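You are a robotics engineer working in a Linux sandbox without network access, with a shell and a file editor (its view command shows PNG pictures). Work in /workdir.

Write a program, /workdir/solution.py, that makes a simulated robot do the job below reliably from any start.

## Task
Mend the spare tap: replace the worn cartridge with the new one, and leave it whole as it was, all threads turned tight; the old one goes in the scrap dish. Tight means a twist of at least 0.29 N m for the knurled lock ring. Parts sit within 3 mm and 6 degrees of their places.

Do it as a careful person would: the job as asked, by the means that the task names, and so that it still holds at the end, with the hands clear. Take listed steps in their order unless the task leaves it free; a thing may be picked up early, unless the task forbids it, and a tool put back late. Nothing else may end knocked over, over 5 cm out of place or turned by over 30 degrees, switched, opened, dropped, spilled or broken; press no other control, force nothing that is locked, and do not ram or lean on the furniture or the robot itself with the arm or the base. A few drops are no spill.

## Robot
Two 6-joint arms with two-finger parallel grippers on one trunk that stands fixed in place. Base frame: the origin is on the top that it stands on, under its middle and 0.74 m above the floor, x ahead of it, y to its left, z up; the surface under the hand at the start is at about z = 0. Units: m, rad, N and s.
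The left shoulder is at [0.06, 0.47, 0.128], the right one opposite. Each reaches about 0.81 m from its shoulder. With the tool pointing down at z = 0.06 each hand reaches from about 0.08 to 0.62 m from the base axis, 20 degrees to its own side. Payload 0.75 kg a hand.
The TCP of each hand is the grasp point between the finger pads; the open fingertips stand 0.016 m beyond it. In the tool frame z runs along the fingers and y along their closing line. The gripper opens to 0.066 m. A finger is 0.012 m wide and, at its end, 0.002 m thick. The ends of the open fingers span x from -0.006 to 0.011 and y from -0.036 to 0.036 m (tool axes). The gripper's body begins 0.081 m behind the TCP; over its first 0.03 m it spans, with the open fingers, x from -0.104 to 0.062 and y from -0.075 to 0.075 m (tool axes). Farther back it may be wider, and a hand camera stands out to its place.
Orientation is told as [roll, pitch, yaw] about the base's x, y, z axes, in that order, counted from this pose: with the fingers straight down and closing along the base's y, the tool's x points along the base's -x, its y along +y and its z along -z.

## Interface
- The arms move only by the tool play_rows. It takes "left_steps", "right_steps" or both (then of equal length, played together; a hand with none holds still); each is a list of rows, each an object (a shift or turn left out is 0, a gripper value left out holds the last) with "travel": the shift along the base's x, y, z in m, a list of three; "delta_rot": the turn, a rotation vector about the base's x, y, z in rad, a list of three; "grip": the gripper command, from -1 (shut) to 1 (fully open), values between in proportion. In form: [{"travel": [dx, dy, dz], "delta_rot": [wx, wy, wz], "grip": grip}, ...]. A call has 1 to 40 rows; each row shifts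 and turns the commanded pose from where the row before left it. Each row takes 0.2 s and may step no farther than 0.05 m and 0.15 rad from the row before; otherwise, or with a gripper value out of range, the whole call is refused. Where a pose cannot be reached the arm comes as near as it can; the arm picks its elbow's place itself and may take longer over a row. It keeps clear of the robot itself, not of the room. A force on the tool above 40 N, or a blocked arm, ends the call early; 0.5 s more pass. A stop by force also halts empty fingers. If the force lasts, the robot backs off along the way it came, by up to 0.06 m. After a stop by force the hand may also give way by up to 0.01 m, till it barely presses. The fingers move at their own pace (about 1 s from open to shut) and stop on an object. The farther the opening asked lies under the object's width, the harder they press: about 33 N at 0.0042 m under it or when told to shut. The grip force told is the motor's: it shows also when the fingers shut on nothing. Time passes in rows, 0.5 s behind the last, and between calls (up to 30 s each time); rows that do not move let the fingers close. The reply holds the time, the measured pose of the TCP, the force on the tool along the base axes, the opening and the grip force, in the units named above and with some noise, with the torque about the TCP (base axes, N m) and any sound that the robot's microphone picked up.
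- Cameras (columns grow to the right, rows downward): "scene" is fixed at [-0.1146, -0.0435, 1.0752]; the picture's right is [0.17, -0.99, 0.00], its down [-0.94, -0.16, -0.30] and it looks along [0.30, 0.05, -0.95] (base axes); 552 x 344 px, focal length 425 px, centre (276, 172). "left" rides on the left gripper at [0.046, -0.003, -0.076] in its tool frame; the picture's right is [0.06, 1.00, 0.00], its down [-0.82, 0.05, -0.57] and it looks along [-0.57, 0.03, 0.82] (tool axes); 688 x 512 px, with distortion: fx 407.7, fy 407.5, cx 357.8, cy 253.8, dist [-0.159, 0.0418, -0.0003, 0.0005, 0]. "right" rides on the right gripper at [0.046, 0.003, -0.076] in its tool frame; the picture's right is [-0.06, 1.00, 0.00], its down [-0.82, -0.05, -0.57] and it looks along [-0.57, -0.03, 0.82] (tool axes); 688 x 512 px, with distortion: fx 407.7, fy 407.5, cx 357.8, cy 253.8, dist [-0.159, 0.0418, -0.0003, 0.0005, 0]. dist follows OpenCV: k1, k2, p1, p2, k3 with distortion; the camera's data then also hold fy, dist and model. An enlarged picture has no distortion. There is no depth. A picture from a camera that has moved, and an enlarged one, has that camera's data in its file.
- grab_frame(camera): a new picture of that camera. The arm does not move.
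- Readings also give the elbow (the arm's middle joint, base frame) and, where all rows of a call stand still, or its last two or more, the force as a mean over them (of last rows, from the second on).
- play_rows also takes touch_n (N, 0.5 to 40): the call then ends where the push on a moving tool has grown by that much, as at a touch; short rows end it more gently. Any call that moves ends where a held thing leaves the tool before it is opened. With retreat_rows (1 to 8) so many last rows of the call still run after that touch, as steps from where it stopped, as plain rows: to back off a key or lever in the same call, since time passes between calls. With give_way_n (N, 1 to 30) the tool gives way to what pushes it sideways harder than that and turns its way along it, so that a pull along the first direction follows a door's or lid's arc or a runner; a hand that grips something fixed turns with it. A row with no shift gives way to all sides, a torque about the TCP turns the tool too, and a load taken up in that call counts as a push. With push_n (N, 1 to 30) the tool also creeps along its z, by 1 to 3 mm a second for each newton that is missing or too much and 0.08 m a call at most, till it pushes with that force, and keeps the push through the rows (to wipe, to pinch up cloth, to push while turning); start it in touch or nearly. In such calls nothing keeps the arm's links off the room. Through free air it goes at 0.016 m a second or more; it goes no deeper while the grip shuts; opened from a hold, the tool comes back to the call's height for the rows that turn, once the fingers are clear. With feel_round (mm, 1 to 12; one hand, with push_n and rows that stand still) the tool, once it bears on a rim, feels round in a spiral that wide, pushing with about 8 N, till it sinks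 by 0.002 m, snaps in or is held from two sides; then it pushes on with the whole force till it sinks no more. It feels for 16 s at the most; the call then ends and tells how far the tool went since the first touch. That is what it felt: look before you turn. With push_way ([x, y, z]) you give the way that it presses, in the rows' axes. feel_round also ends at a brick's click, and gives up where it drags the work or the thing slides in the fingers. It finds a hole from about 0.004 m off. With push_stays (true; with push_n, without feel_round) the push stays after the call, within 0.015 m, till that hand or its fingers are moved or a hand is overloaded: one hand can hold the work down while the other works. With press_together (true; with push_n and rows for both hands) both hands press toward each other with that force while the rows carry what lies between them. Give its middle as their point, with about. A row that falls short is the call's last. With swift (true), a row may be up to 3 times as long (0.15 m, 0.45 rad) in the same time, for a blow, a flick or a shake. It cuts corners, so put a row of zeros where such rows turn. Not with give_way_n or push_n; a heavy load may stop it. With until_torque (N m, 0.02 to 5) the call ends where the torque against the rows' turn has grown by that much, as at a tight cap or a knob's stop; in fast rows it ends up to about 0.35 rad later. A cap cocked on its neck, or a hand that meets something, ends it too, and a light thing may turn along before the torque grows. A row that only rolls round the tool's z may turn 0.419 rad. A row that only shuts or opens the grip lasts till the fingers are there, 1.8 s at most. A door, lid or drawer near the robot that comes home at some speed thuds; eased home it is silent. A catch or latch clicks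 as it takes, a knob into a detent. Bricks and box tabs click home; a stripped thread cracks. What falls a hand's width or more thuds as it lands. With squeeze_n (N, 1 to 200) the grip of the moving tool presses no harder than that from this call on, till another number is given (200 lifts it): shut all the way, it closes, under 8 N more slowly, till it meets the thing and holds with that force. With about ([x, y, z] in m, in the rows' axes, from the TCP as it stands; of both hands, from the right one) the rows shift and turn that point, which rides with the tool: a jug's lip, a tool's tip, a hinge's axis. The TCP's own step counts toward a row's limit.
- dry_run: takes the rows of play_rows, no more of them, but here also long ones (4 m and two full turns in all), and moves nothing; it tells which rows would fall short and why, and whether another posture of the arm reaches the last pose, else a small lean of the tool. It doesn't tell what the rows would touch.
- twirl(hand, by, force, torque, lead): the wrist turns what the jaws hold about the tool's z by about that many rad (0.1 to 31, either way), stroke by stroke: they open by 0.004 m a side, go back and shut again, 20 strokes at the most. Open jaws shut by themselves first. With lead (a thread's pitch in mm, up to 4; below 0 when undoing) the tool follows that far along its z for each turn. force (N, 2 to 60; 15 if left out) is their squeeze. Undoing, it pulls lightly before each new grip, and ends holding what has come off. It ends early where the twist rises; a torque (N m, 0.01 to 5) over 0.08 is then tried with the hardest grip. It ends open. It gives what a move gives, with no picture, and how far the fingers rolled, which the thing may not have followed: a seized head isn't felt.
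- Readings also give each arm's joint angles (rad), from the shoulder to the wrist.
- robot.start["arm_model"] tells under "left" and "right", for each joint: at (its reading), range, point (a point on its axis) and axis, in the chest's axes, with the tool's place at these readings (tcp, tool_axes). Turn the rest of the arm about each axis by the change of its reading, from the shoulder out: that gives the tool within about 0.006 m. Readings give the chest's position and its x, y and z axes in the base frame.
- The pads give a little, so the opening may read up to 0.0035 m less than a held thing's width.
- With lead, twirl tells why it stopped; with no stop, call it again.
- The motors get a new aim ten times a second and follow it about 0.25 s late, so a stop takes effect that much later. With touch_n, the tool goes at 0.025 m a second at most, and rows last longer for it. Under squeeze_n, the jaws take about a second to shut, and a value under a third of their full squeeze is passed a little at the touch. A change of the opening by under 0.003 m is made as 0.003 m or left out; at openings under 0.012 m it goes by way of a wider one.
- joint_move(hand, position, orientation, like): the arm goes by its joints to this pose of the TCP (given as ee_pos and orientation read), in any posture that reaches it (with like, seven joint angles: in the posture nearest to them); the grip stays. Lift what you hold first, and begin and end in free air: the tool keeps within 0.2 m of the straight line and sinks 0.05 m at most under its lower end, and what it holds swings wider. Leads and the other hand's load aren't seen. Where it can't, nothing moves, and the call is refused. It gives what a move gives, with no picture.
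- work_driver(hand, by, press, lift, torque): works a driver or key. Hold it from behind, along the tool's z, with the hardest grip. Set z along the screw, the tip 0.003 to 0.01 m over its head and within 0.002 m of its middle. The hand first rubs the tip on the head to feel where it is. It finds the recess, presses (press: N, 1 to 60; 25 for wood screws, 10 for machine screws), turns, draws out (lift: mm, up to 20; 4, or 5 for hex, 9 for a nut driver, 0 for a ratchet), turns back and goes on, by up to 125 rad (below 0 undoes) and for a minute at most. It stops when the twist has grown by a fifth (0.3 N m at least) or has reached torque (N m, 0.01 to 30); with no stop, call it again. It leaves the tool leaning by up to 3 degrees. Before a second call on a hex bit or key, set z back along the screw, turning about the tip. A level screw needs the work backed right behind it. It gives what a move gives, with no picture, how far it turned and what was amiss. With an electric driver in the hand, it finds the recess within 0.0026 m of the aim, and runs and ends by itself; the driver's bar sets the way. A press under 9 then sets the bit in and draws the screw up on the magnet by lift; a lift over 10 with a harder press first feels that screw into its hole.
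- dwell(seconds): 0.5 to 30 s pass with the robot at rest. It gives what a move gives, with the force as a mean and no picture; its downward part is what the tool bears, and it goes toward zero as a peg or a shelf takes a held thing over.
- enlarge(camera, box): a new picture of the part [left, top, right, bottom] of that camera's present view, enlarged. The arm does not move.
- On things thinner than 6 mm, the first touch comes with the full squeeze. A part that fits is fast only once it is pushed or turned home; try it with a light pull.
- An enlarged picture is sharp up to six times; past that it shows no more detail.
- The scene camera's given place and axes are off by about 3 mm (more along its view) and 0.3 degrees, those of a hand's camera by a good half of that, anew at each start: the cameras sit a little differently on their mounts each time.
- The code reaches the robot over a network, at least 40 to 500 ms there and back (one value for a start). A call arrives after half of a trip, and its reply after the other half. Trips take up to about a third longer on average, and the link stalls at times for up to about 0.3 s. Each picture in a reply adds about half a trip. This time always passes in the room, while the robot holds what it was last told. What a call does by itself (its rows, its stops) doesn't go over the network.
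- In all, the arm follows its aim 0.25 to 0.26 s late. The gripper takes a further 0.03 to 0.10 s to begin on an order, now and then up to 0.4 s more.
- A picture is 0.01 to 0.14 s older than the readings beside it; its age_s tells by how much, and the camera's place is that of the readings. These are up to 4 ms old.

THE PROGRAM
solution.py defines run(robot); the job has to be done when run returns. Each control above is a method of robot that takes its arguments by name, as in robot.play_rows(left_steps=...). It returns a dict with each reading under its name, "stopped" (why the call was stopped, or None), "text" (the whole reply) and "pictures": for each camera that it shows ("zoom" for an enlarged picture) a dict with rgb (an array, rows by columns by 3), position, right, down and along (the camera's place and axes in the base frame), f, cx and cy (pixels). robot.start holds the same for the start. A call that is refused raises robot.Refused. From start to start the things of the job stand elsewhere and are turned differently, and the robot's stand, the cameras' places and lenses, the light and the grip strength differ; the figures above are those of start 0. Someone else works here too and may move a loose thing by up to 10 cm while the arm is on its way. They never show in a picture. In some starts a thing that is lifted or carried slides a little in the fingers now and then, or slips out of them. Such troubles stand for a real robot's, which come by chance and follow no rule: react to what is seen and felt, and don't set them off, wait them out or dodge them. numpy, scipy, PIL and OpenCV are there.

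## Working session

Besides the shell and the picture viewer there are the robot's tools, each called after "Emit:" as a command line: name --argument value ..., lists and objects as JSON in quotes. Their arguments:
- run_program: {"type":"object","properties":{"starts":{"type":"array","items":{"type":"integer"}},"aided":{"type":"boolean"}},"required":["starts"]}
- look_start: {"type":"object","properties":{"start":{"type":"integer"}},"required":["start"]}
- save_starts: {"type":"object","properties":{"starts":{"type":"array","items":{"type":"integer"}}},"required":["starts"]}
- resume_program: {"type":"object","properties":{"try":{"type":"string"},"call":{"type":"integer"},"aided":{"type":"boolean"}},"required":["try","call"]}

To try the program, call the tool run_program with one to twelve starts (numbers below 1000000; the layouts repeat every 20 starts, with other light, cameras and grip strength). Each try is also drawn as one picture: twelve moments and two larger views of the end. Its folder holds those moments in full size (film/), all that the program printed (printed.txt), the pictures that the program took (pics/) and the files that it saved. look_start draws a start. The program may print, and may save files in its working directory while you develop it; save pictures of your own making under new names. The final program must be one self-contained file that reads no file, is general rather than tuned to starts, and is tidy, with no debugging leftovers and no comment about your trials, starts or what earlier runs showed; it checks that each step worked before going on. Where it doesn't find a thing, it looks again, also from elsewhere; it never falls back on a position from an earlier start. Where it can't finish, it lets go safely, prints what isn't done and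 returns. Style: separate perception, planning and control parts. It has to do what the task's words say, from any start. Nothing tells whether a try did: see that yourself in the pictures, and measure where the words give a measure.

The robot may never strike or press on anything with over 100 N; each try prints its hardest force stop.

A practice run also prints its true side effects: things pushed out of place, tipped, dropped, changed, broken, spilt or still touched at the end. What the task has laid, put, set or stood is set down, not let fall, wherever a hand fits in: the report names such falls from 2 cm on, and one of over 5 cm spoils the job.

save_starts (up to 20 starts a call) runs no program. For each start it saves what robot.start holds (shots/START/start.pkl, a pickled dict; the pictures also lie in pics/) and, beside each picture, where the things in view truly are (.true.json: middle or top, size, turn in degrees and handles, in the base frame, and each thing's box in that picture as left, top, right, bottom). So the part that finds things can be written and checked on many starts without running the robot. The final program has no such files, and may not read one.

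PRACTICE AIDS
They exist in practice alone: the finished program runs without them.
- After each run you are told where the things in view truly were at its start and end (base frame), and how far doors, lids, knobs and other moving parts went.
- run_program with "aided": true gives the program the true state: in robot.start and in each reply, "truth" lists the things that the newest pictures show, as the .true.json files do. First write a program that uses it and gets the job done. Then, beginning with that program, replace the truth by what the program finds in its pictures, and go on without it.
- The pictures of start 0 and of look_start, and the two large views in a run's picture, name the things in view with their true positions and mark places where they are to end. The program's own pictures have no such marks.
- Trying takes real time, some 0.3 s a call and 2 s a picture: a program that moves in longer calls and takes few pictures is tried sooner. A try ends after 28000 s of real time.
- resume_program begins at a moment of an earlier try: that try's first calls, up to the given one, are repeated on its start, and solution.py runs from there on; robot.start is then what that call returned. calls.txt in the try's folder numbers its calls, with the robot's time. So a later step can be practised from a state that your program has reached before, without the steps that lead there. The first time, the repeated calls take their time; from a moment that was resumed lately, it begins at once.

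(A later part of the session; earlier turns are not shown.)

```bash
cd /workdir && cat dev/mk.sh dev/full.py dev/sm.py && sh dev/mk.sh dev/full.py && tail -5 solution.py
```

```text
#!/bin/bash
cd /workdir; cat src/[0-8]*.py dev/harness.py dev/$1 > solution.py
def main(robot):
    link=Link(robot); job=Job(link,*find_hands(link)); do_steps(job)
"""short summary of runs: only what is unusual"""
import sys,glob,re,os
for pat in sys.argv[1:]:
  for d in sorted(glob.glob('/workdir/runs/'+pat+'*')):
    print('#####',os.path.basename(d))
    step='';shown=True;tb=False
    for l in open(d+'/notes.txt'):
        l=l.rstrip(); odd=False
        if l.startswith('== DONE'): print(l); continue
        if l.startswith('=='): step=l; shown=False; continue
        if l.startswith('Traceback'): tb=True
        if tb:
            if not l.startswith(' '): print(l)
            elif 'File' in l: last=l; print(l.split(' in ')[-1],end='>')
            continue
        if l.startswith('   end'):
            if '-e' in sys.argv: print(l[6:].split(' [')[0].split()[-1],l[l.index('['):].rsplit('[',1)[0],end='| ')
            continue
        if l.startswith('    Wnear'): continue
        if l.startswith('    Wstanding'): print(l[:190]); continue
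        m=re.search(r'(near|held|standing|fallen) ([a-z ]+?) (\d\.\d\d) (\d+) ',l)
        if m:
            e=re.search(r'err \[(.*?)\]',l); e=[float(x) for x in e.group(1).split()] if e else [0]
            s=re.search(r'slide \[(.*?)\]',l); s=[float(x) for x in s.group(1).split()] if s else [0]
            odd=float(m.group(3))<0.55 or max(map(abs,e))>2.5 or 'truetilt' in l or max(map(abs,s))>3.5
        m=re.search(r'look \d+ . at \[.*?\] (NOFIT )?(\d+) (\d\.\d\d) inn \[(.*?)\]',l)
        if m: odd=odd or bool(m.group(1)) or 'NOMOUNT' in l or float(m.group(3))<0.65
        if re.search(r'ODD|MOVED|SHORT|Trying|DROP|lower False|pull False x[2-9]|Not |  ! (?!.*torque grew)|  ~ \d+ (?!pop|snap)',l): odd=True
        if odd:
            if not shown: print(step); shown=True
            print(l[:190])
    print()cat: dev/dev/full.py: No such file or directory
```

```bash
cd /workdir && sh dev/mk.sh full.py && tail -3 solution.py
```

```text
    finally: pickle.dump(SPY.log,open('log.pkl','wb')); pickle.dump(CASES,open('cases.pkl','wb'))
def main(robot):
    link=Link(robot); job=Job(link,*find_hands(link)); do_steps(job)
```

Emit:
run_program --starts '[411,511,514,516,518,501,506,500,503,509,513,517]' --aided true

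```text
start 411: the program ran to its end; ended at 681 s after 297 calls; force stops 0; side effects: none; picture: runs/044_start411/film.png
truly, at the start (base frame, m): new cartridge middle [0.218, -0.205, 0.047], turned -60.0 degrees; cover dome middle [0.173, -0.02, 0.129], turned -90.0 degrees; tap handle middle [0.14, -0.02, 0.168], turned -90.0 degrees; scrap dish inside top [0.118, -0.295, 0.013], turned -90.0 degrees; yellow t-shirt middle [0.319, -0.557, 0.037], its own corners (two of the hem, then the upper outer ends) [[0.323, -0.636, 0.006], [0.315, -0.564, 0.006], [0.417, -0.508, 0.006], [0.242, -0.612, 0.006]], the middle of its top edge [0.342, -0.473, 0.01], 21% lying open; washing basket middle [0.328, -0.56, 0.04], turned 0.0 degrees; scrap dish middle [0.118, -0.295, 0.022], turned -90.0 degrees; trap leaflet middle [0.617, 0.412, 0.133], turned -90.0 degrees
truly, at the end (base frame, m): cover dome middle [0.174, -0.021, 0.129], turned -90.0 degrees; tap handle middle [0.14, -0.021, 0.168], turned -90.0 degrees; worn cartridge middle [0.118, -0.295, 0.051], turned -90.0 degrees; scrap dish inside top [0.118, -0.295, 0.013], turned -90.0 degrees; scrap dish middle [0.118, -0.295, 0.022], turned -90.0 degrees; yellow t-shirt middle [0.319, -0.557, 0.037], its own corners (two of the hem, then the upper outer ends) [[0.323, -0.636, 0.006], [0.315, -0.564, 0.006], [0.417, -0.508, 0.006], [0.242, -0.612, 0.006]], the middle of its top edge [0.342, -0.473, 0.01], 21% lying open; washing basket middle [0.328, -0.56, 0.04], turned 0.0 degrees; tap stand middle [0.181, -0.048, 0.065], turned -90.0 degrees; tap leaflet middle [0.391, -0.049, 0.133], turned -85.0 degrees; tap parts board middle [0.158, -0.02, 0.01], turned -90.0 degrees; trap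 leaflet middle [0.617, 0.412, 0.133], turned -90.0 degrees

start 511: the program ran to its end; ended at 1306 s after 448 calls; force stops 0; side effects: none; picture: runs/044_start511/film.png
truly, at the start (base frame, m): new cartridge middle [0.218, -0.205, 0.047], turned -60.0 degrees; cover dome middle [0.173, -0.02, 0.129], turned -90.0 degrees; tap handle middle [0.14, -0.02, 0.168], turned -90.0 degrees; scrap dish inside top [0.118, -0.295, 0.013], turned -90.0 degrees; scrap dish middle [0.118, -0.295, 0.022], turned -90.0 degrees; tap leaflet middle [0.391, -0.049, 0.133], turned -85.0 degrees; trap leaflet middle [0.617, 0.412, 0.133], turned -90.0 degrees; yellow t-shirt middle [0.319, -0.557, 0.037], its own corners (two of the hem, then the upper outer ends) [[0.323, -0.636, 0.006], [0.315, -0.564, 0.006], [0.417, -0.508, 0.006], [0.242, -0.612, 0.006]], the middle of its top edge [0.342, -0.473, 0.01], 21% lying open; washing basket middle [0.328, -0.56, 0.04], turned 0.0 degrees; tap stand middle [0.181, -0.047, 0.065], turned -90.0 degrees
truly, at the end (base frame, m): cover dome middle [0.173, -0.02, 0.129], turned -90.0 degrees; tap handle middle [0.14, -0.02, 0.168], turned -91.0 degrees; worn cartridge middle [0.118, -0.293, 0.051], turned -90.0 degrees; scrap dish inside top [0.118, -0.295, 0.013], turned -90.0 degrees; scrap dish middle [0.118, -0.295, 0.022], turned -90.0 degrees; yellow t-shirt middle [0.319, -0.557, 0.037], its own corners (two of the hem, then the upper outer ends) [[0.323, -0.636, 0.006], [0.315, -0.564, 0.006], [0.417, -0.508, 0.006], [0.242, -0.612, 0.006]], the middle of its top edge [0.342, -0.473, 0.01], 21% lying open; washing basket middle [0.328, -0.56, 0.04], turned 0.0 degrees; tap stand middle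 [0.18, -0.047, 0.065], turned -90.0 degrees; tap leaflet middle [0.391, -0.049, 0.133], turned -85.0 degrees; tap parts board middle [0.158, -0.02, 0.01], turned -90.0 degrees; trap leaflet middle [0.617, 0.412, 0.133], turned -90.0 degrees

start 514: the program ran to its end; ended at 704 s after 317 calls; force stops 0; side effects: none; picture: runs/044_start514/film.png
truly, at the start (base frame, m): new cartridge middle [0.218, -0.205, 0.047], turned -60.0 degrees; cover dome middle [0.173, -0.02, 0.129], turned -90.0 degrees; tap handle middle [0.14, -0.02, 0.168], turned -90.0 degrees; scrap dish inside top [0.118, -0.295, 0.013], turned -90.0 degrees; scrap dish middle [0.118, -0.295, 0.022], turned -90.0 degrees; yellow t-shirt middle [0.319, -0.557, 0.037], its own corners (two of the hem, then the upper outer ends) [[0.323, -0.636, 0.006], [0.315, -0.564, 0.006], [0.417, -0.508, 0.006], [0.242, -0.612, 0.006]], the middle of its top edge [0.342, -0.473, 0.01], 21% lying open; trap leaflet middle [0.617, 0.412, 0.133], turned -90.0 degrees; washing basket middle [0.328, -0.56, 0.04], turned 0.0 degrees; tap stand middle [0.181, -0.047, 0.065], turned -90.0 degrees
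truly, at the end (base frame, m): cover dome middle [0.174, -0.021, 0.129], turned -90.0 degrees; tap handle middle [0.14, -0.02, 0.168], turned -90.0 degrees; worn cartridge middle [0.119, -0.295, 0.051], turned -90.0 degrees; scrap dish inside top [0.118, -0.295, 0.013], turned -90.0 degrees; scrap dish middle [0.118, -0.295, 0.022], turned -90.0 degrees; yellow t-shirt middle [0.319, -0.557, 0.037], its own corners (two of the hem, then the upper outer ends) [[0.323, -0.636, 0.006], [0.315, -0.564, 0.006], [0.417, -0.508, 0.006], [0.242, -0.612, 0.006]], the middle of its top edge [0.342, -0.473, 0.01], 21% lying open; washing basket middle [0.328, -0.56, 0.04], turned 0.0 degrees; tap leaflet middle [0.39, 0.066, 0.133], turned -88.0 degrees; tap stand middle [0.181, -0.047, 0.065], turned -90.0 degrees; tap parts board middle [0.158, -0.02, 0.01], turned -90.0 degrees; trap leaflet middle [0.617, 0.412, 0.133], turned -90.0 degrees

start 516: the program ran to its end; ended at 718 s after 301 calls; force stops 0; side effects: none; picture: runs/044_start516/film.png
truly, at the start (base frame, m): new cartridge middle [0.218, -0.205, 0.047], turned -60.0 degrees; cover dome middle [0.173, -0.02, 0.129], turned -90.0 degrees; tap handle middle [0.14, -0.02, 0.168], turned -90.0 degrees; scrap dish inside top [0.118, -0.295, 0.013], turned -90.0 degrees; yellow t-shirt middle [0.319, -0.557, 0.037], its own corners (two of the hem, then the upper outer ends) [[0.323, -0.636, 0.006], [0.315, -0.564, 0.006], [0.417, -0.508, 0.006], [0.242, -0.612, 0.006]], the middle of its top edge [0.342, -0.473, 0.01], 21% lying open; washing basket middle [0.328, -0.56, 0.04], turned 0.0 degrees; trap leaflet middle [0.617, 0.412, 0.133], turned -90.0 degrees; scrap dish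 middle [0.118, -0.295, 0.022], turned -90.0 degrees
truly, at the end (base frame, m): cover dome middle [0.173, -0.02, 0.129], turned -90.0 degrees; tap handle middle [0.14, -0.02, 0.168], turned -90.0 degrees; worn cartridge middle [0.118, -0.293, 0.051], turned -90.0 degrees; scrap dish inside top [0.118, -0.295, 0.013], turned -90.0 degrees; scrap dish middle [0.118, -0.295, 0.022], turned -90.0 degrees; yellow t-shirt middle [0.319, -0.557, 0.037], its own corners (two of the hem, then the upper outer ends) [[0.323, -0.636, 0.006], [0.315, -0.564, 0.006], [0.417, -0.508, 0.006], [0.242, -0.612, 0.006]], the middle of its top edge [0.342, -0.473, 0.01], 21% lying open; washing basket middle [0.328, -0.56, 0.04], turned 0.0 degrees; tap stand middle [0.18, -0.047, 0.065], turned -90.0 degrees; tap leaflet middle [0.387, -0.063, 0.133], turned -92.0 degrees; tap parts board middle [0.158, -0.02, 0.01], turned -90.0 degrees; trap leaflet middle [0.617, 0.412, 0.133], turned -90.0 degrees

start 518: the program ran to its end; ended at 678 s after 301 calls; force stops 0; side effects: none; picture: runs/044_start518/film.png
truly, at the start (base frame, m): new cartridge middle [0.218, -0.205, 0.047], turned -60.0 degrees; cover dome middle [0.173, -0.02, 0.129], turned -90.0 degrees; tap handle middle [0.14, -0.02, 0.168], turned -90.0 degrees; scrap dish inside top [0.118, -0.295, 0.013], turned -90.0 degrees; yellow t-shirt middle [0.319, -0.557, 0.037], its own corners (two of the hem, then the upper outer ends) [[0.323, -0.636, 0.006], [0.315, -0.564, 0.006], [0.417, -0.508, 0.006], [0.242, -0.612, 0.006]], the middle of its top edge [0.342, -0.473, 0.01], 21% lying open; washing basket middle [0.328, -0.56, 0.04], turned 0.0 degrees; trap leaflet middle [0.617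, 0.412, 0.133], turned -90.0 degrees; scrap dish middle [0.118, -0.295, 0.022], turned -90.0 degrees
truly, at the end (base frame, m): cover dome middle [0.173, -0.02, 0.129], turned -90.0 degrees; tap handle middle [0.14, -0.02, 0.168], turned -90.0 degrees; worn cartridge middle [0.119, -0.295, 0.051], turned -90.0 degrees; scrap dish inside top [0.118, -0.295, 0.013], turned -90.0 degrees; scrap dish middle [0.118, -0.295, 0.022], turned -90.0 degrees; yellow t-shirt middle [0.319, -0.557, 0.037], its own corners (two of the hem, then the upper outer ends) [[0.323, -0.636, 0.006], [0.315, -0.564, 0.006], [0.417, -0.508, 0.006], [0.242, -0.612, 0.006]], the middle of its top edge [0.342, -0.473, 0.01], 21% lying open; washing basket middle [0.328, -0.56, 0.04], turned 0.0 degrees; tap leaflet middle [0.393, 0.039, 0.133], turned -92.0 degrees; tap stand middle [0.181, -0.048, 0.065], turned -90.0 degrees; tap parts board middle [0.158, -0.02, 0.01], turned -90.0 degrees; trap leaflet middle [0.617, 0.412, 0.133], turned -90.0 degrees

start 501: the program ran to its end; ended at 802 s after 306 calls; force stops 0; side effects: none; picture: runs/044_start501/film.png
truly, at the start (base frame, m): new cartridge middle [0.268, -0.155, 0.047], turned -60.0 degrees; cover dome middle [0.223, 0.03, 0.129], turned -90.0 degrees; tap handle middle [0.19, 0.03, 0.168], turned -90.0 degrees; scrap dish inside top [0.255, -0.251, 0.013], turned 4.0 degrees; tap stand middle [0.231, 0.003, 0.065], turned -90.0 degrees; tap leaflet middle [0.439, -0.063, 0.133], turned -91.0 degrees; scrap dish middle [0.255, -0.251, 0.022], turned 4.0 degrees; tap parts board middle [0.208, 0.03, 0.01], turned -90.0 degrees; yellow t-shirt middle [0.369, -0.507, 0.037], its own corners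 (two of the hem, then the upper outer ends) [[0.373, -0.586, 0.006], [0.365, -0.514, 0.006], [0.467, -0.458, 0.006], [0.292, -0.562, 0.006]], the middle of its top edge [0.392, -0.423, 0.01], 21% lying open; washing basket middle [0.378, -0.51, 0.04], turned 0.0 degrees; filter leaflet middle [0.667, 0.03, 0.133], turned -90.0 degrees
truly, at the end (base frame, m): cover dome middle [0.222, 0.031, 0.129], turned -90.0 degrees; tap handle middle [0.189, 0.031, 0.168], turned -91.0 degrees; worn cartridge middle [0.257, -0.252, 0.05], turned -90.0 degrees; scrap dish inside top [0.255, -0.251, 0.013], turned 4.0 degrees; scrap dish middle [0.255, -0.251, 0.022], turned 4.0 degrees; yellow t-shirt middle [0.369, -0.507, 0.037], its own corners (two of the hem, then the upper outer ends) [[0.373, -0.586, 0.006], [0.365, -0.514, 0.006], [0.467, -0.458, 0.006], [0.292, -0.562, 0.006]], the middle of its top edge [0.392, -0.423, 0.01], 21% lying open; washing basket middle [0.378, -0.51, 0.04], turned 0.0 degrees; tap leaflet middle [0.439, -0.063, 0.133], turned -91.0 degrees; tap stand middle [0.23, 0.004, 0.065], turned -90.0 degrees; tap parts board middle [0.208, 0.03, 0.01], turned -90.0 degrees; trap leaflet middle [0.667, 0.462, 0.133], turned -90.0 degrees

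start 506: the program ran to its end; ended at 644 s after 292 calls; force stops 0; side effects: none; picture: runs/044_start506/film.png
truly, at the start (base frame, m): new cartridge middle [0.268, -0.155, 0.047], turned -60.0 degrees; cover dome middle [0.223, 0.03, 0.129], turned -90.0 degrees; tap handle middle [0.19, 0.03, 0.168], turned -90.0 degrees; scrap dish inside top [0.238, -0.248, 0.013], turned -8.0 degrees; scrap dish middle [0.238, -0.248, 0.022], turned -8.0 degrees; yellow t-shirt middle [0.369, -0.507, 0.037], its own corners (two of the hem, then the upper outer ends) [[0.373, -0.586, 0.006], [0.365, -0.514, 0.006], [0.467, -0.458, 0.006], [0.292, -0.562, 0.006]], the middle of its top edge [0.392, -0.423, 0.01], 21% lying open; washing basket middle [0.378, -0.51, 0.04], turned 0.0 degrees; tap stand middle [0.231, 0.003, 0.065], turned -90.0 degrees; tap leaflet middle [0.437, 0.048, 0.133], turned -94.0 degrees; trap leaflet middle [0.667, 0.462, 0.133], turned -90.0 degrees; tap parts board middle [0.208, 0.03, 0.01], turned -90.0 degrees
truly, at the end (base frame, m): cover dome middle [0.223, 0.029, 0.129], turned -90.0 degrees; tap handle middle [0.189, 0.03, 0.168], turned -90.0 degrees; worn cartridge middle [0.239, -0.248, 0.05], turned -89.0 degrees; scrap dish inside top [0.238, -0.248, 0.013], turned -9.0 degrees; scrap dish middle [0.238, -0.248, 0.022], turned -9.0 degrees; yellow t-shirt middle [0.369, -0.507, 0.037], its own corners (two of the hem, then the upper outer ends) [[0.373, -0.586, 0.006], [0.365, -0.514, 0.006], [0.467, -0.458, 0.006], [0.292, -0.562, 0.006]], the middle of its top edge [0.392, -0.423, 0.01], 21% lying open; washing basket middle [0.378, -0.51, 0.04], turned 0.0 degrees; tap stand middle [0.23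, 0.002, 0.065], turned -90.0 degrees; tap parts board middle [0.208, 0.03, 0.01], turned -90.0 degrees; tap leaflet middle [0.437, 0.048, 0.133], turned -94.0 degrees; trap leaflet middle [0.667, 0.462, 0.133], turned -90.0 degrees

start 500: the program ran to its end; ended at 726 s after 296 calls; force stops 0; side effects: none; picture: runs/044_start500/film.png
truly, at the start (base frame, m): new cartridge middle [0.268, -0.155, 0.047], turned -60.0 degrees; cover dome middle [0.223, 0.03, 0.129], turned -90.0 degrees; tap handle middle [0.19, 0.03, 0.168], turned -90.0 degrees; scrap dish inside top [0.168, -0.245, 0.013], turned -90.0 degrees; tap stand middle [0.231, 0.003, 0.065], turned -90.0 degrees; tap leaflet middle [0.444, 0.047, 0.133], turned -87.0 degrees; tap parts board middle [0.208, 0.03, 0.01], turned -90.0 degrees; scrap dish middle [0.168, -0.245, 0.022], turned -90.0 degrees; yellow t-shirt middle [0.369, -0.507, 0.037], its own corners (two of the hem, then the upper outer ends) [[0.373, -0.586, 0.006], [0.365, -0.514, 0.006], [0.467, -0.458, 0.006], [0.292, -0.562, 0.006]], the middle of its top edge [0.392, -0.423, 0.01], 21% lying open; washing basket middle [0.378, -0.51, 0.04], turned 0.0 degrees; filter leaflet middle [0.667, 0.03, 0.133], turned -90.0 degrees
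truly, at the end (base frame, m): cover dome middle [0.224, 0.029, 0.129], turned -89.0 degrees; tap handle middle [0.19, 0.03, 0.168], turned -91.0 degrees; worn cartridge middle [0.167, -0.243, 0.051], turned -90.0 degrees; scrap dish inside top [0.168, -0.245, 0.013], turned -90.0 degrees; scrap dish middle [0.168, -0.245, 0.022], turned -90.0 degrees; yellow t-shirt middle [0.369, -0.507, 0.037], its own corners (two of the hem, then the upper outer ends) [[0.373, -0.586, 0.006], [0.365, -0.514, 0.006], [0.467, -0.458, 0.006], [0.292, -0.562, 0.006]], the middle of its top edge [0.392, -0.423, 0.01], 21% lying open; washing basket middle [0.378, -0.51, 0.04], turned 0.0 degrees; tap stand middle [0.231, 0.002, 0.065], turned -90.0 degrees; tap parts board middle [0.208, 0.03, 0.01], turned -90.0 degrees; tap leaflet middle [0.444, 0.047, 0.133], turned -87.0 degrees; trap leaflet middle [0.667, 0.462, 0.133], turned -90.0 degrees

start 503: the program ran to its end; ended at 683 s after 302 calls; force stops 0; side effects: none; picture: runs/044_start503/film.png
truly, at the start (base frame, m): new cartridge middle [0.268, -0.155, 0.047], turned -60.0 degrees; cover dome middle [0.223, 0.03, 0.129], turned -90.0 degrees; tap handle middle [0.19, 0.03, 0.168], turned -90.0 degrees; scrap dish inside top [0.168, -0.245, 0.013], turned -90.0 degrees; tap stand middle [0.231, 0.003, 0.065], turned -90.0 degrees; tap leaflet middle [0.439, 0.115, 0.133], turned -93.0 degrees; tap parts board middle [0.208, 0.03, 0.01], turned -90.0 degrees; scrap dish middle [0.168, -0.245, 0.022], turned -90.0 degrees; yellow t-shirt middle [0.369, -0.507, 0.037], its own corners (two of the hem, then the upper outer ends) [[0.373, -0.586, 0.006], [0.365, -0.514, 0.006], [0.467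, -0.458, 0.006], [0.292, -0.562, 0.006]], the middle of its top edge [0.392, -0.423, 0.01], 21% lying open; washing basket middle [0.378, -0.51, 0.04], turned 0.0 degrees; filter leaflet middle [0.667, 0.03, 0.133], turned -90.0 degrees
truly, at the end (base frame, m): cover dome middle [0.224, 0.03, 0.129], turned -90.0 degrees; tap handle middle [0.19, 0.03, 0.168], turned -90.0 degrees; worn cartridge middle [0.167, -0.245, 0.051], turned -89.0 degrees; scrap dish inside top [0.168, -0.245, 0.013], turned -90.0 degrees; scrap dish middle [0.168, -0.245, 0.022], turned -90.0 degrees; yellow t-shirt middle [0.369, -0.507, 0.037], its own corners (two of the hem, then the upper outer ends) [[0.373, -0.586, 0.006], [0.365, -0.514, 0.006], [0.467, -0.458, 0.006], [0.292, -0.562, 0.006]], the middle of its top edge [0.392, -0.423, 0.01], 21% lying open; washing basket middle [0.378, -0.51, 0.04], turned 0.0 degrees; tap leaflet middle [0.439, 0.115, 0.133], turned -93.0 degrees; tap stand middle [0.231, 0.002, 0.065], turned -90.0 degrees; tap parts board middle [0.208, 0.03, 0.01], turned -90.0 degrees; trap leaflet middle [0.667, 0.462, 0.133], turned -90.0 degrees

start 509: the program ran to its end; ended at 718 s after 307 calls; force stops 0; side effects: none; picture: runs/044_start509/film.png
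truly, at the start (base frame, m): new cartridge middle [0.268, -0.155, 0.047], turned -60.0 degrees; cover dome middle [0.223, 0.03, 0.129], turned -90.0 degrees; tap handle middle [0.19, 0.03, 0.168], turned -90.0 degrees; scrap dish inside top [0.168, -0.245, 0.013], turned -90.0 degrees; tap leaflet middle [0.444, -0.006, 0.133], turned -93.0 degrees; scrap dish middle [0.168, -0.245, 0.022], turned -90.0 degrees; tap stand middle [0.231, 0.003, 0.065], turned -90.0 degrees; trap leaflet middle [0.667, 0.462, 0.133], turned -90.0 degrees; tap parts board middle [0.208, 0.03, 0.01], turned -90.0 degrees; yellow t-shirt middle [0.369, -0.507, 0.037], its own corners (two of the hem, then the upper outer ends) [[0.373, -0.586, 0.006], [0.365, -0.514, 0.006], [0.467, -0.458, 0.006], [0.292, -0.562, 0.006]], the middle of its top edge [0.392, -0.423, 0.01], 21% lying open; washing basket middle [0.378, -0.51, 0.04], turned 0.0 degrees
truly, at the end (base frame, m): cover dome middle [0.223, 0.03, 0.129], turned -90.0 degrees; tap handle middle [0.19, 0.03, 0.168], turned -91.0 degrees; worn cartridge middle [0.169, -0.248, 0.051], turned -89.0 degrees; scrap dish inside top [0.168, -0.245, 0.013], turned -90.0 degrees; scrap dish middle [0.168, -0.245, 0.022], turned -90.0 degrees; yellow t-shirt middle [0.369, -0.507, 0.037], its own corners (two of the hem, then the upper outer ends) [[0.373, -0.586, 0.006], [0.365, -0.514, 0.006], [0.467, -0.458, 0.006], [0.292, -0.562, 0.006]], the middle of its top edge [0.392, -0.423, 0.01], 21% lying open; washing basket middle [0.378, -0.51, 0.04], turned 0.0 degrees; tap stand middle [0.231, 0.003, 0.065], turned -90.0 degrees; tap leaflet middle [0.444, -0.006, 0.133], turned -93.0 degrees; tap parts board middle [0.208, 0.03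, 0.01], turned -90.0 degrees; trap leaflet middle [0.667, 0.462, 0.133], turned -90.0 degrees

start 513: the program ran to its end; ended at 694 s after 300 calls; force stops 0; side effects: none; picture: runs/044_start513/film.png
truly, at the start (base frame, m): new cartridge middle [0.268, -0.155, 0.047], turned -60.0 degrees; cover dome middle [0.223, 0.03, 0.129], turned -90.0 degrees; tap handle middle [0.19, 0.03, 0.168], turned -90.0 degrees; scrap dish inside top [0.168, -0.245, 0.013], turned -90.0 degrees; scrap dish middle [0.168, -0.245, 0.022], turned -90.0 degrees; tap stand middle [0.231, 0.003, 0.065], turned -90.0 degrees; tap leaflet middle [0.442, 0.073, 0.133], turned -86.0 degrees; tap parts board middle [0.208, 0.03, 0.01], turned -90.0 degrees; yellow t-shirt middle [0.369, -0.507, 0.037], its own corners (two of the hem, then the upper outer ends) [[0.373, -0.586, 0.006], [0.365, -0.514, 0.006], [0.467, -0.458, 0.006], [0.292, -0.562, 0.006]], the middle of its top edge [0.392, -0.423, 0.01], 21% lying open; washing basket middle [0.378, -0.51, 0.04], turned 0.0 degrees; trap leaflet middle [0.667, 0.462, 0.133], turned -90.0 degrees
truly, at the end (base frame, m): cover dome middle [0.223, 0.029, 0.129], turned -90.0 degrees; tap handle middle [0.19, 0.029, 0.168], turned -90.0 degrees; worn cartridge middle [0.164, -0.246, 0.051], turned -94.0 degrees; scrap dish inside top [0.168, -0.245, 0.013], turned -90.0 degrees; scrap dish middle [0.168, -0.245, 0.022], turned -90.0 degrees; yellow t-shirt middle [0.369, -0.507, 0.037], its own corners (two of the hem, then the upper outer ends) [[0.373, -0.586, 0.006], [0.365, -0.514, 0.006], [0.467, -0.458, 0.006], [0.292, -0.562, 0.006]], the middle of its top edge [0.392, -0.423, 0.01],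 21% lying open; washing basket middle [0.378, -0.51, 0.04], turned 0.0 degrees; tap stand middle [0.231, 0.002, 0.065], turned -90.0 degrees; tap leaflet middle [0.442, 0.073, 0.133], turned -86.0 degrees; tap parts board middle [0.208, 0.029, 0.01], turned -90.0 degrees; trap leaflet middle [0.667, 0.462, 0.133], turned -90.0 degrees

start 517: the program ran to its end; ended at 632 s after 286 calls; force stops 0; side effects: none; picture: runs/044_start517/film.png
truly, at the start (base frame, m): new cartridge middle [0.268, -0.155, 0.047], turned -60.0 degrees; cover dome middle [0.223, 0.03, 0.129], turned -90.0 degrees; tap handle middle [0.19, 0.03, 0.168], turned -90.0 degrees; scrap dish inside top [0.168, -0.245, 0.013], turned -90.0 degrees; tap stand middle [0.231, 0.003, 0.065], turned -90.0 degrees; tap leaflet middle [0.442, 0.011, 0.133], turned -86.0 degrees; tap parts board middle [0.208, 0.03, 0.01], turned -90.0 degrees; scrap dish middle [0.168, -0.245, 0.022], turned -90.0 degrees; yellow t-shirt middle [0.369, -0.507, 0.037], its own corners (two of the hem, then the upper outer ends) [[0.373, -0.586, 0.006], [0.365, -0.514, 0.006], [0.467, -0.458, 0.006], [0.292, -0.562, 0.006]], the middle of its top edge [0.392, -0.423, 0.01], 21% lying open; washing basket middle [0.378, -0.51, 0.04], turned 0.0 degrees; filter leaflet middle [0.667, 0.03, 0.133], turned -90.0 degrees
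truly, at the end (base frame, m): cover dome middle [0.223, 0.029, 0.129], turned -90.0 degrees; tap handle middle [0.19, 0.029, 0.168], turned -90.0 degrees; worn cartridge middle [0.168, -0.245, 0.051], turned -90.0 degrees; scrap dish inside top [0.168, -0.245, 0.013], turned -90.0 degrees; scrap dish middle [0.168, -0.245, 0.022], turned -90.0 degrees; yellow t-shirt middle [0.369, -0.507, 0.037], its own corners (two of the hem, then the upper outer ends) [[0.373, -0.586, 0.006], [0.365, -0.514, 0.006], [0.467, -0.458, 0.006], [0.292, -0.562, 0.006]], the middle of its top edge [0.392, -0.423, 0.01], 21% lying open; washing basket middle [0.378, -0.51, 0.04], turned 0.0 degrees; tap stand middle [0.231, 0.002, 0.065], turned -90.0 degrees; tap parts board middle [0.208, 0.03, 0.01], turned -90.0 degrees; tap leaflet middle [0.442, 0.011, 0.133], turned -86.0 degrees; trap leaflet middle [0.667, 0.462, 0.133], turned -90.0 degrees
```

```bash
cd /workdir && cat src/*.py > solution.py && python3 dev/sm.py 044 | cut -c1-200
```

```text
##### 044_start411
== 0 find the new cartridge and the dish (call 2, t 6)
    standing scrap dish 0.90 71 [ -52.5 -276.    12.8] err [ 2.5 -1.   3.3] 0.1
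== 4 take off the heat limit ring (call 43, t 94)
    standing heat limit ring 0.00 0  TRUE [  0.    0.  133.5] yaw -0.0  tilt 0
== DONE (call 297, t 681)

##### 044_start500
    Wstanding handle 0.65 68 [ 40.4 141.2   9.1] err [ 0.4  0.7 -0.1] -1.2 1s
    Wstanding handle 0.69 79 [ 40.1 140.6   8.7] err [ 0.1  0.2 -0.5] -0.8 1s
== 13 put back the handle (call 267, t 649)
  look 269 l at [  1 140 114] NOFIT 24 0.86 inn [0. 0. 0.] st [ 0.  -0.5  0. ]
  ODDpick 269 l handle w19 cost 35 [  3 142  38] yaw -1 pitch 1 roll -0
== DONE (call 296, t 726)

##### 044_start501
== 7 put the worn cartridge in the scrap dish (call 110, t 294)
  ! 118 stopped in row 7 (right hand): the held thing left the tool; the commanded pose is now the measured one
Trying again: the right hand was stopped on its way.
    fallen worn cartridge 0.80 85 [ 0.4  0.  93.1] err [0.4 1.  2.6] -1.1 5s
    near scrap dish 0.98 52 [  32.  -284.     8.8] err [-0.  -3.  -0.7] -0.6
== 10 put back the lock ring (call 174, t 467)
    held lock ring 0.91 82 [ -2.4   0.7 172.6] err [-0.4 -0.3  0.1] (yaw -120) truetilt 4 slide [ 0.6  0.1  1.9 -0.2  3.8  0.1]
== 11 put back the heat limit ring (call 244, t 638)
    standing heat limit ring 0.00 0  TRUE [  0.    1.  133.5] yaw -0.0  tilt 0
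== 12 put back the cover dome (call 260, t 679)
    held cover dome 0.75 77 [ -0.7   1.5 169.7] err [-0.7  0.5  0.7] (yaw -0) truetilt 3 slide [ 1.   0.3  4.2 -0.4  2.8  0.2]
== DONE (call 306, t 802)

##### 044_start503
== DONE (call 302, t 682)

##### 044_start506
== 0 find the new cartridge and the dish (call 2, t 5)
    standing scrap dish 0.50 100 [  12.8 -292.     7.2] err [ -2.2 -14.   -2.3] 0.2
    standing scrap dish 0.48 38 [   4.5 -276.6    9.9] err [-10.5   1.4   0.4] 3.0
    fallen scrap dish 0.55 42 [  15.2 -270.7    8.3] err [ 0.2  7.3 -1.2] -1.9
== 5 take off the lock ring (call 59, t 128)
 [82: 44 T-0.11 w50.0]  MOVED 83 scrap dish [0. 0. 0.] -1.0
== 12 put back the cover dome (call 243, t 540)
    standing cover dome 0.32 43 [-218.5  -46.7   -0.2] err [-218.5  -45.7 -110.2] (yaw -0)
== DONE (call 292, t 644)

##### 044_start509
== 7 put the worn cartridge in the scrap dish (call 108, t 261)
    near scrap dish 1.00 50 [ -55.4 -278.     8.5] err [-0.4 -3.  -1. ] 0.1
== DONE (call 307, t 718)

##### 044_start511
== 5 take off the lock ring (call 54, t 132)
    held lock ring 0.88 82 [-46.4 301.8  55.3] err [-0.4 -0.2 -0.2] (yaw -120) truetilt 2 slide [ 0.2  0.2  1.7  0.2  1.6 -0.1]
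== 8 fit the new cartridge (call 129, t 323)
  ! 135 stopped in row 10 (right hand): the held thing left the tool; the commanded pose is now the measured one
Trying again: the right hand was stopped on its way.
    fallen new cartridge 0.71 107 [  25.4 -195.6   27.9] err [35.4  9.4 38.4] -1.9 truetilt 90 1s
    fallen new cartridge 0.71 107 [  25.4 -195.6   27.9] err [35.4  9.4 38.4] -1.9 truetilt 90 1s
    fallen new cartridge 0.72 150 [  25.2 -195.    27. ] err [35.2 10.  37.5] 7.7 truetilt 90 3s
    near new cartridge 0.76 81 [  24.7 -194.6   27.1] err [34.7 10.4 37.6] -0.5 truetilt 90
    near new cartridge 0.78 81 [  24.7 -194.6   27.2] err [34.7 10.4 37.7] -0.6 truetilt 90
  ODDpick 146 r new cartridge w33 cost 225 [   9 -198   36] yaw 15 pitch 1 roll 6
Trying again: the new cartridge is not in the fingers.
    near new cartridge 0.75 81 [  24.7 -195.3   27.3] err [35.7  9.7 37.8] -0.6 truetilt 90
  ODDpick 150 r new cartridge w33 cost 225 [   9 -198   36] yaw 14 pitch 1 roll 6
Trying again: the new cartridge is not in the fingers.
    near new cartridge 0.84 100 [  24.7 -196.3   27.4] err [35.7  8.7 38.9] 0.5 truetilt 90
  ODDpick 155 r new cartridge w33 cost 225 [   9 -199   36] yaw -166 pitch -1 roll -6
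  ODDplacing 158 [  28 -153   36] yaw -90 pitch 0 roll -0 tilt 90 8.3s
    held new cartridge 0.90 69 [  28.1 -138.2  114.1] err [ 0.1 37.8 37.6] 0.1 truetilt 89 slide [-0.4  0.  -0.2  0.   0.1  0.4]
  ODDplacing 161 [  28 -153   36] yaw -90 pitch 0 roll -0 tilt 90 1.1s
    fallen new cartridge 0.66 99 [  30.2 -139.5   27. ] err [ 0.2 37.5 37.5] 0.5 truetilt 90 1s
    fallen new cartridge 0.73 122 [  30.1 -139.6   27.4] err [ 0.1 37.4 37.9] 0.5 truetilt 90 2s
    fallen new cartridge 0.80 243 [  30.4 -139.5   26.6] err [ 0.4 37.5 37.1] -0.2 truetilt 90 3s
    near new cartridge 0.92 100 [  30.2 -138.5   26.6] err [ 0.2 38.5 37.1] -0.3 truetilt 90
  ODDpick 173 r new cartridge w33 cost 50 [  30 -160   33] yaw -90 pitch -41 roll -5
Trying again: the new cartridge is not in the fingers.
    near new cartridge 0.71 100 [  25.8 -138.5   26.4] err [ 0.8 37.5 36.9] 8.9 truetilt 90
    near new cartridge 0.55 100 [  25.7 -138.4   26.2] err [ 0.7 37.6 36.7] 11.6 truetilt 90
    standing new cartridge 0.24 100 [  21.4 -189.9   11. ] err [ -3.6 -13.9  21.5] -89.3 truetilt 90
  ODDpick 181 r new cartridge w9 cost 58 [  24 -207   34] yaw 89 pitch 21 roll 5
  ODDplacing 184 [  28 -206   38] yaw 90 pitch 20 roll -0 tilt 90 1.1s
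    held new cartridge 0.69 24 [  27.  -139.1  113.6] err [-1.  36.9 37.1] -83.6 truetilt 88 slide [-0.   0.2 -0.8  0.2  2.3 -0.2]
  ODDplacing 186 [  28 -205   37] yaw 90 pitch 20 roll -0 tilt 89 1.8s
    fallen new cartridge 0.83 99 [  26.7 -137.3   24.8] err [ 0.7 38.7 35.3] 0.2 truetilt 90 1s
    fallen new cartridge 0.86 199 [  26.5 -138.6   26.2] err [ 0.5 37.4 36.7] -0.3 truetilt 90 2s
    near new cartridge 0.82 100 [  25.7 -137.7   26.1] err [-0.3 38.3 36.6] -0.5 truetilt 90
    near new cartridge 0.70 100 [  26.1 -137.5   25.7] err [ 0.1 38.5 36.2] 38.2 truetilt 90
    near new cartridge 0.88 100 [  26.2 -137.8   26. ] err [ 0.2 38.2 36.5] -0.3 truetilt 90
    near new cartridge 0.84 100 [  25.8 -137.9   26. ] err [-0.2 38.1 36.5] -0.5 truetilt 90
    near new cartridge 0.71 100 [  26.2 -137.4   25.5] err [ 0.2 38.6 36. ] 33.3 truetilt 90
    near new cartridge 0.91 100 [  26.1 -138.    26. ] err [ 0.1 38.  36.5] -0.1 truetilt 90
Trying again: the new cartridge does not stay where it is seen.
    near new cartridge 0.84 101 [  25.9 -138.1   26. ] err [-0.1 37.9 36.5] -0.4 truetilt 90
    near new cartridge 0.73 100 [  26.3 -137.    25.4] err [ 0.3 39.  35.9] 31.1 truetilt 90
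    near new cartridge 0.84 100 [  25.7 -137.7   25.6] err [-0.3 38.3 36.1] -0.4 truetilt 90
    near new cartridge 0.73 100 [  26.3 -136.7   25.1] err [ 0.3 39.3 35.6] 29.7 truetilt 90
    near new cartridge 0.90 100 [  26.3 -137.6   25.6] err [ 0.3 38.4 36.1] -0.3 truetilt 90
    near new cartridge 0.81 100 [  25.8 -137.7   25.7] err [-0.2 38.3 36.2] -0.4 truetilt 90
Trying again: the new cartridge does not stay where it is seen.
    near new cartridge 0.73 100 [  26.3 -137.1   25.3] err [ 0.3 38.9 35.8] 25.5 truetilt 90
    near new cartridge 0.82 100 [  25.7 -137.7   25.5] err [-0.3 38.3 36. ] -0.4 truetilt 90
    near new cartridge 0.73 100 [  26.3 -137.    25.2] err [ 0.3 39.  35.7] 23.6 truetilt 90
    near new cartridge 0.82 100 [  25.7 -137.7   25.6] err [-0.3 38.3 36.1] -0.4 truetilt 90
    near new cartridge 0.74 100 [  26.4 -137.3   25.3] err [ 0.4 38.7 35.8] 22.8 truetilt 90
    near new cartridge 0.82 100 [  25.7 -137.6   25.7] err [-0.3 38.4 36.2] -0.4 truetilt 90
Trying again: the new cartridge does not stay where it is seen.
    near new cartridge 0.75 100 [  26.4 -137.    25.3] err [ 0.4 39.  35.8] 19.3 truetilt 90
    near new cartridge 0.81 100 [  25.8 -137.8   25.7] err [-0.2 38.2 36.2] -0.3 truetilt 90
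    near new cartridge 0.81 101 [  25.7 -137.8   25.9] err [-0.3 38.2 36.4] -0.3 truetilt 90
  ODDpick 256 r new cartridge w33 cost 50 [  27 -160   32] yaw -90 pitch -41 roll 11
  ODDplacing 259 [  28 -160   33] yaw 90 pitch 40 roll -0 tilt 9 0.6s
  look 262 r at [  26 -161  115] NOFIT 75 0.95 inn [0. 0. 0.] st [ 0.3 -0.2 -0. ]
    held new cartridge 0.69 78 [  25.2 -158.9   94.8] err [-1.8 -5.9  2.3] 82.7 truetilt 9 slide [  0.9   0.6  -2.1 -68.6  -2.1 -55.6]
  ODDplacing 262 [  26 -155   30] yaw 92 pitch 50 roll -4 tilt 7 0.4s
  look 264 r at [  25 -155  116] NOFIT 75 0.95 inn [0. 0. 0.] st [ 0.3 -0.2 -0. ]
    held new cartridge 0.65 79 [  23.5 -150.3   96.9] err [-4.5  0.7  1.4] 82.7 truetilt 7 slide [ 0.2 -0.4 -0.  -0.1  0.7 -0.7]
  ODDplacing 264 [  26 -155   30] yaw 92 pitch 50 roll -4 tilt 7 0.4s
== DONE (call 448, t 1306)

##### 044_start513
== 4 take off the heat limit ring (call 42, t 93)
    standing heat limit ring 0.00 0  TRUE [  0.    0.  133.5] yaw -0.0  tilt 0
== 9 put back the thrust ring (call 146, t 340)
    held thrust ring 0.82 80 [  0.1  -1.  174.6] err [0.1 0.  2.1] (yaw -0) truetilt 2 slide [ 0.6  0.   1.1 -0.   3.8  0. ]
== DONE (call 300, t 694)

##### 044_start514
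== 7 put the worn cartridge in the scrap dish (call 111, t 256)
    held worn cartridge 0.53 54 [ -55.  -275.5   90.8] err [-0.   0.5  2.3] 0.1 slide [-0.7  0.  -0.8 -0.  -0.4 -0. ]
== 11 put back the heat limit ring (call 242, t 532)
    lower False calls 255-262 miss [-0.   0.2  3.2 -0.3  0.1 -0.1] F [-1.  4. -4.]
== 12 put back the cover dome (call 265, t 588)
    standing cover dome 0.51 34 [-209.7   11.7    0.2] err [-210.7   11.7 -109.8] (yaw -0)
== DONE (call 317, t 704)

##### 044_start516
== 3 take off the cover dome (call 25, t 56)
    held cover dome 0.86 77 [-34.6 235.2  52.3] err [0.4 1.2 0.3] (yaw -0) truetilt 2 slide [ 0.4 -0.   3.2  0.   1.5  0. ]
== 4 take off the heat limit ring (call 41, t 94)
Trying again: the heat limit ring is not in the fingers.
== DONE (call 301, t 718)

##### 044_start517
== 4 take off the heat limit ring (call 41, t 88)
    standing heat limit ring 0.00 0  TRUE [  0.    0.  133.5] yaw -0.0  tilt 0
    Wstanding handle 0.47 87 [ 70.7 153.   11.4] err [ 86.7 -14.    2.2] 87.9 1s
== DONE (call 286, t 632)

##### 044_start518
== 12 put back the cover dome (call 251, t 567)
    standing cover dome 0.32 88 [-167.3    8.4    0.6] err [-167.3    9.4 -109.4] (yaw -0)
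== DONE (call 301, t 678)
```

```bash
cd /workdir && awk '/== 8 /,/== 9 /' runs/044_start511/notes.txt | grep -v Wnear | cut -c1-170 | head -75; cat dev/lg.py
```

```text
== 8 fit the new cartridge (call 129, t 323)
  look 131 r at [  44 -184  112] 80 0.98 inn [ 1.3  0.  -0.1] st [0.  0.6 0. ]
    near new cartridge 0.84 100 [  44.6 -184.5    8.4] err [-0.4  0.5 -1.1] 0.1
  pick 131 r new cartridge w9 cost 0 [  45 -184   83] yaw 120 pitch -0 roll -0
  ! 135 stopped in row 10 (right hand): the held thing left the tool; the commanded pose is now the measured one
Trying again: the right hand was stopped on its way.
  look 139 r at [  -1 -220  211] 218 0.93 inn [-0.6  0.1  0.4] st [0.1 0.4 0. ]
    fallen new cartridge 0.71 107 [  25.4 -195.6   27.9] err [35.4  9.4 38.4] -1.9 truetilt 90 1s
  look 141 r at [  -1 -110  214] 195 0.96 inn [ 0.2  0.2 -0.2] st [ 0.  0. -0.]
    fallen new cartridge 0.71 107 [  25.4 -195.6   27.9] err [35.4  9.4 38.4] -1.9 truetilt 90 1s
  look 143 r at [ -51 -169  201] 198 0.96 inn [-0.5  0.3  0.3] st [-0.1  0.2 -0. ]
    fallen new cartridge 0.72 150 [  25.2 -195.    27. ] err [35.2 10.  37.5] 7.7 truetilt 90 3s
  look 145 r at [   5 -190  114] 43 0.93 inn [-0.2 -0.1 -0.1] st [-0.   0.2  0. ]
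    near new cartridge 0.76 81 [  24.7 -194.6   27.1] err [34.7 10.4 37.6] -0.5 truetilt 90
  look 146 r at [   5 -190  114] 44 0.96 inn [ 0.1 -0.   0. ] st [0.  0.3 0. ]
    near new cartridge 0.78 81 [  24.7 -194.6   27.2] err [34.7 10.4 37.7] -0.6 truetilt 90
  ODDpick 146 r new cartridge w33 cost 225 [   9 -198   36] yaw 15 pitch 1 roll 6
Trying again: the new cartridge is not in the fingers.
  look 150 r at [   5 -191  115] 43 0.93 inn [0.3 0.4 0.1] st [0.1 0.1 0. ]
    near new cartridge 0.75 81 [  24.7 -195.3   27.3] err [35.7  9.7 37.8] -0.6 truetilt 90
  ODDpick 150 r new cartridge w33 cost 225 [   9 -198   36] yaw 14 pitch 1 roll 6
Trying again: the new cartridge is not in the fingers.
  look 155 r at [   5 -191  114] 44 0.76 inn [ 0.1 -0.2 -0.1] st [ 0.4 -0.3  0. ]
    near new cartridge 0.84 100 [  24.7 -196.3   27.4] err [35.7  8.7 38.9] 0.5 truetilt 90
  ODDpick 155 r new cartridge w33 cost 225 [   9 -199   36] yaw -166 pitch -1 roll -6
  ODDplacing 158 [  28 -153   36] yaw -90 pitch 0 roll -0 tilt 90 8.3s
  look 161 r at [  28 -153  123] 40 0.95 inn [-0.1  0.3 -0. ] st [ 0.2 -0.2  0. ]
    held new cartridge 0.90 69 [  28.1 -138.2  114.1] err [ 0.1 37.8 37.6] 0.1 truetilt 89 slide [-0.4  0.  -0.2  0.   0.1  0.4]
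  ODDplacing 161 [  28 -153   36] yaw -90 pitch 0 roll -0 tilt 90 1.1s
    lower True calls 162-164 miss [ 0.3 -0.3  2.   0.3 -0.3  0.1] F [-0. -2. -1.]
  look 167 r at [ -50 -170  201] 200 0.98 inn [-0.6 -0.3  0.1] st [-0.1  0.1 -0. ]
    fallen new cartridge 0.66 99 [  30.2 -139.5   27. ] err [ 0.2 37.5 37.5] 0.5 truetilt 90 1s
  look 169 r at [   0 -111  215] 195 0.96 inn [ 0.5 -0.2 -0.1] st [-0.1 -0.1 -0. ]
    fallen new cartridge 0.73 122 [  30.1 -139.6   27.4] err [ 0.1 37.4 37.9] 0.5 truetilt 90 2s
  look 171 r at [   0 -220  210] 217 0.93 inn [-0.1 -0.4  0.1] st [ 0.1  0.  -0. ]
    fallen new cartridge 0.80 243 [  30.4 -139.5   26.6] err [ 0.4 37.5 37.1] -0.2 truetilt 90 3s
  look 173 r at [  23 -232  114] 76 0.93 inn [-0.5  0.4 -0.4] st [ 0.1 -0.1 -0. ]
    near new cartridge 0.92 100 [  30.2 -138.5   26.6] err [ 0.2 38.5 37.1] -0.3 truetilt 90
  ODDpick 173 r new cartridge w33 cost 50 [  30 -160   33] yaw -90 pitch -41 roll -5
Trying again: the new cartridge is not in the fingers.
  look 178 r at [  23 -232  113] 82 0.96 inn [ 0.5 -0.1  0.1] st [ 0.2 -0.1 -0. ]
    near new cartridge 0.71 100 [  25.8 -138.5   26.4] err [ 0.8 37.5 36.9] 8.9 truetilt 90
  look 181 r at [  17 -239  118] 93 0.85 inn [ 0.1 -0.3 -0.1] st [ 0.4  0.  -0.1]
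    near new cartridge 0.55 100 [  25.7 -138.4   26.2] err [ 0.7 37.6 36.7] 11.6 truetilt 90
    standing new cartridge 0.24 100 [  21.4 -189.9   11. ] err [ -3.6 -13.9  21.5] -89.3 truetilt 90
  ODDpick 181 r new cartridge w9 cost 58 [  24 -207   34] yaw 89 pitch 21 roll 5
  ODDplacing 184 [  28 -206   38] yaw 90 pitch 20 roll -0 tilt 90 1.1s
  look 186 r at [  27 -207  122] 33 1.00 inn [ 0.3 -0.   0.1] st [ 0.4  0.  -0.1]
    held new cartridge 0.69 24 [  27.  -139.1  113.6] err [-1.  36.9 37.1] -83.6 truetilt 88 slide [-0.   0.2 -0.8  0.2  2.3 -0.2]
  ODDplacing 186 [  28 -205   37] yaw 90 pitch 20 roll -0 tilt 89 1.8s
    lower True calls 188-190 miss [-0.1  0.1  0.3 -0.1 -0.  -0. ] F [3. 1. 0.]
  look 193 r at [ -31 -270  170] 182 0.92 inn [-0.5  0.2 -0. ] st [ 0.1 -0.   0. ]
    fallen new cartridge 0.83 99 [  26.7 -137.3   24.8] err [ 0.7 38.7 35.3] 0.2 truetilt 90 1s
  look 195 r at [  -1 -220  210] 217 0.93 inn [-0.1  0.1  0.2] st [0.1 0.1 0. ]
    fallen new cartridge 0.86 199 [  26.5 -138.6   26.2] err [ 0.5 37.4 36.7] -0.3 truetilt 90 2s
  look 198 r at [  59 -271  154] 79 0.98 inn [-0.5 -0.6 -0.2] st [0.1 0.1 0. ]
    near new cartridge 0.82 100 [  25.7 -137.7   26.1] err [-0.3 38.3 36.6] -0.5 truetilt 90
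  look 201 r at [  24 -239  114] 100 0.85 inn [ 0.7 -0.1 -0.3] st [ 0.3  0.1 -0. ]
    near new cartridge 0.70 100 [  26.1 -137.5   25.7] err [ 0.1 38.5 36.2] 38.2 truetilt 90
  look 204 r at [  24 -231  116] 81 0.99 inn [-0.4  0.2 -0.4] st [ 0.3 -0.  -0. ]
    near new cartridge 0.88 100 [  26.2 -137.8   26. ] err [ 0.2 38.2 36.5] -0.3 truetilt 90
  look 206 r at [  55 -265  149] 79 0.99 inn [-0.  -0.4  0.1] st [ 0.2  0.  -0. ]
    near new cartridge 0.84 100 [  25.8 -137.9   26. ] err [-0.2 38.1 36.5] -0.5 truetilt 90
  look 209 r at [  23 -238  115] 94 0.82 inn [0.5 0.  0.1] st [ 0.3  0.  -0. ]
    near new cartridge 0.71 100 [  26.2 -137.4   25.5] err [ 0.2 38.6 36. ] 33.3 truetilt 90
  look 212 r at [  23 -233  115] 72 0.90 inn [-0.5 -0.2 -0.8] st [ 0.2 -0.1 -0.1]
    near new cartridge 0.91 100 [  26.1 -138.    26. ] err [ 0.1 38.  36.5] -0.1 truetilt 90
Trying again: the new cartridge does not stay where it is seen.
  look 215 r at [  55 -264  148] 78 0.96 inn [0.1 0.1 0.5] st [ 0.3 -0.1 -0.1]
    near new cartridge 0.84 101 [  25.9 -138.1   26. ] err [-0.1 37.9 36.5] -0.4 truetilt 90
  look 218 r at [  22 -238  115] 96 0.82 inn [ 0.4 -0.1  0.2] st [ 0.4  0.  -0.1]
    near new cartridge 0.73 100 [  26.3 -137.    25.4] err [ 0.3 39.  35.9] 31.1 truetilt 90
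  look 221 r at [  54 -262  147] 75 0.96 inn [-0.2  0.2 -0. ] st [ 0.4 -0.1 -0.1]
    near new cartridge 0.84 100 [  25.7 -137.7   25.6] err [-0.3 38.3 36.1] -0.4 truetilt 90
  look 224 r at [  21 -239  116] 96 0.83 inn [ 0.3 -0.1  0.1] st [ 0.4 -0.1 -0. ]
import pickle,sys,glob,numpy as np
np.set_printoptions(precision=1,suppress=True,linewidth=220)
d=sorted(glob.glob('/workdir/runs/'+sys.argv[1]+'*'))[0]
a,b=int(sys.argv[2]),int(sys.argv[3]); side=sys.argv[4] if len(sys.argv)>4 else 'left'
for n,name,kw,r in pickle.load(open(d+'/log.pkl','rb')):
    if a<=n<=b and name not in('grab_frame','dry_run','enlarge'):
        rows=kw.get(side+'_steps',[])
        tr=sum((np.array(x.get('travel',[0,0,0])) for x in rows),np.zeros(3))*1000
        ro=sum((np.array(x.get('delta_rot',[0,0,0])) for x in rows),np.zeros(3))*57.3
        print(n,name[:4],len(rows),'d',tr,ro,'| p',np.array(r[side+'_ee_pos'])*1000,'q',np.delete(np.degrees(r[side+'_joint angles']),2),'F',np.array(r[side+'_wrist_force']),'w %.1f'%(r[side+'_gripper_width']*1000), {k:v for k,v in r.items() if k in('stopped','heard') and v})
        if len(sys.argv)>5: print('     ',r['text'][:400])
```

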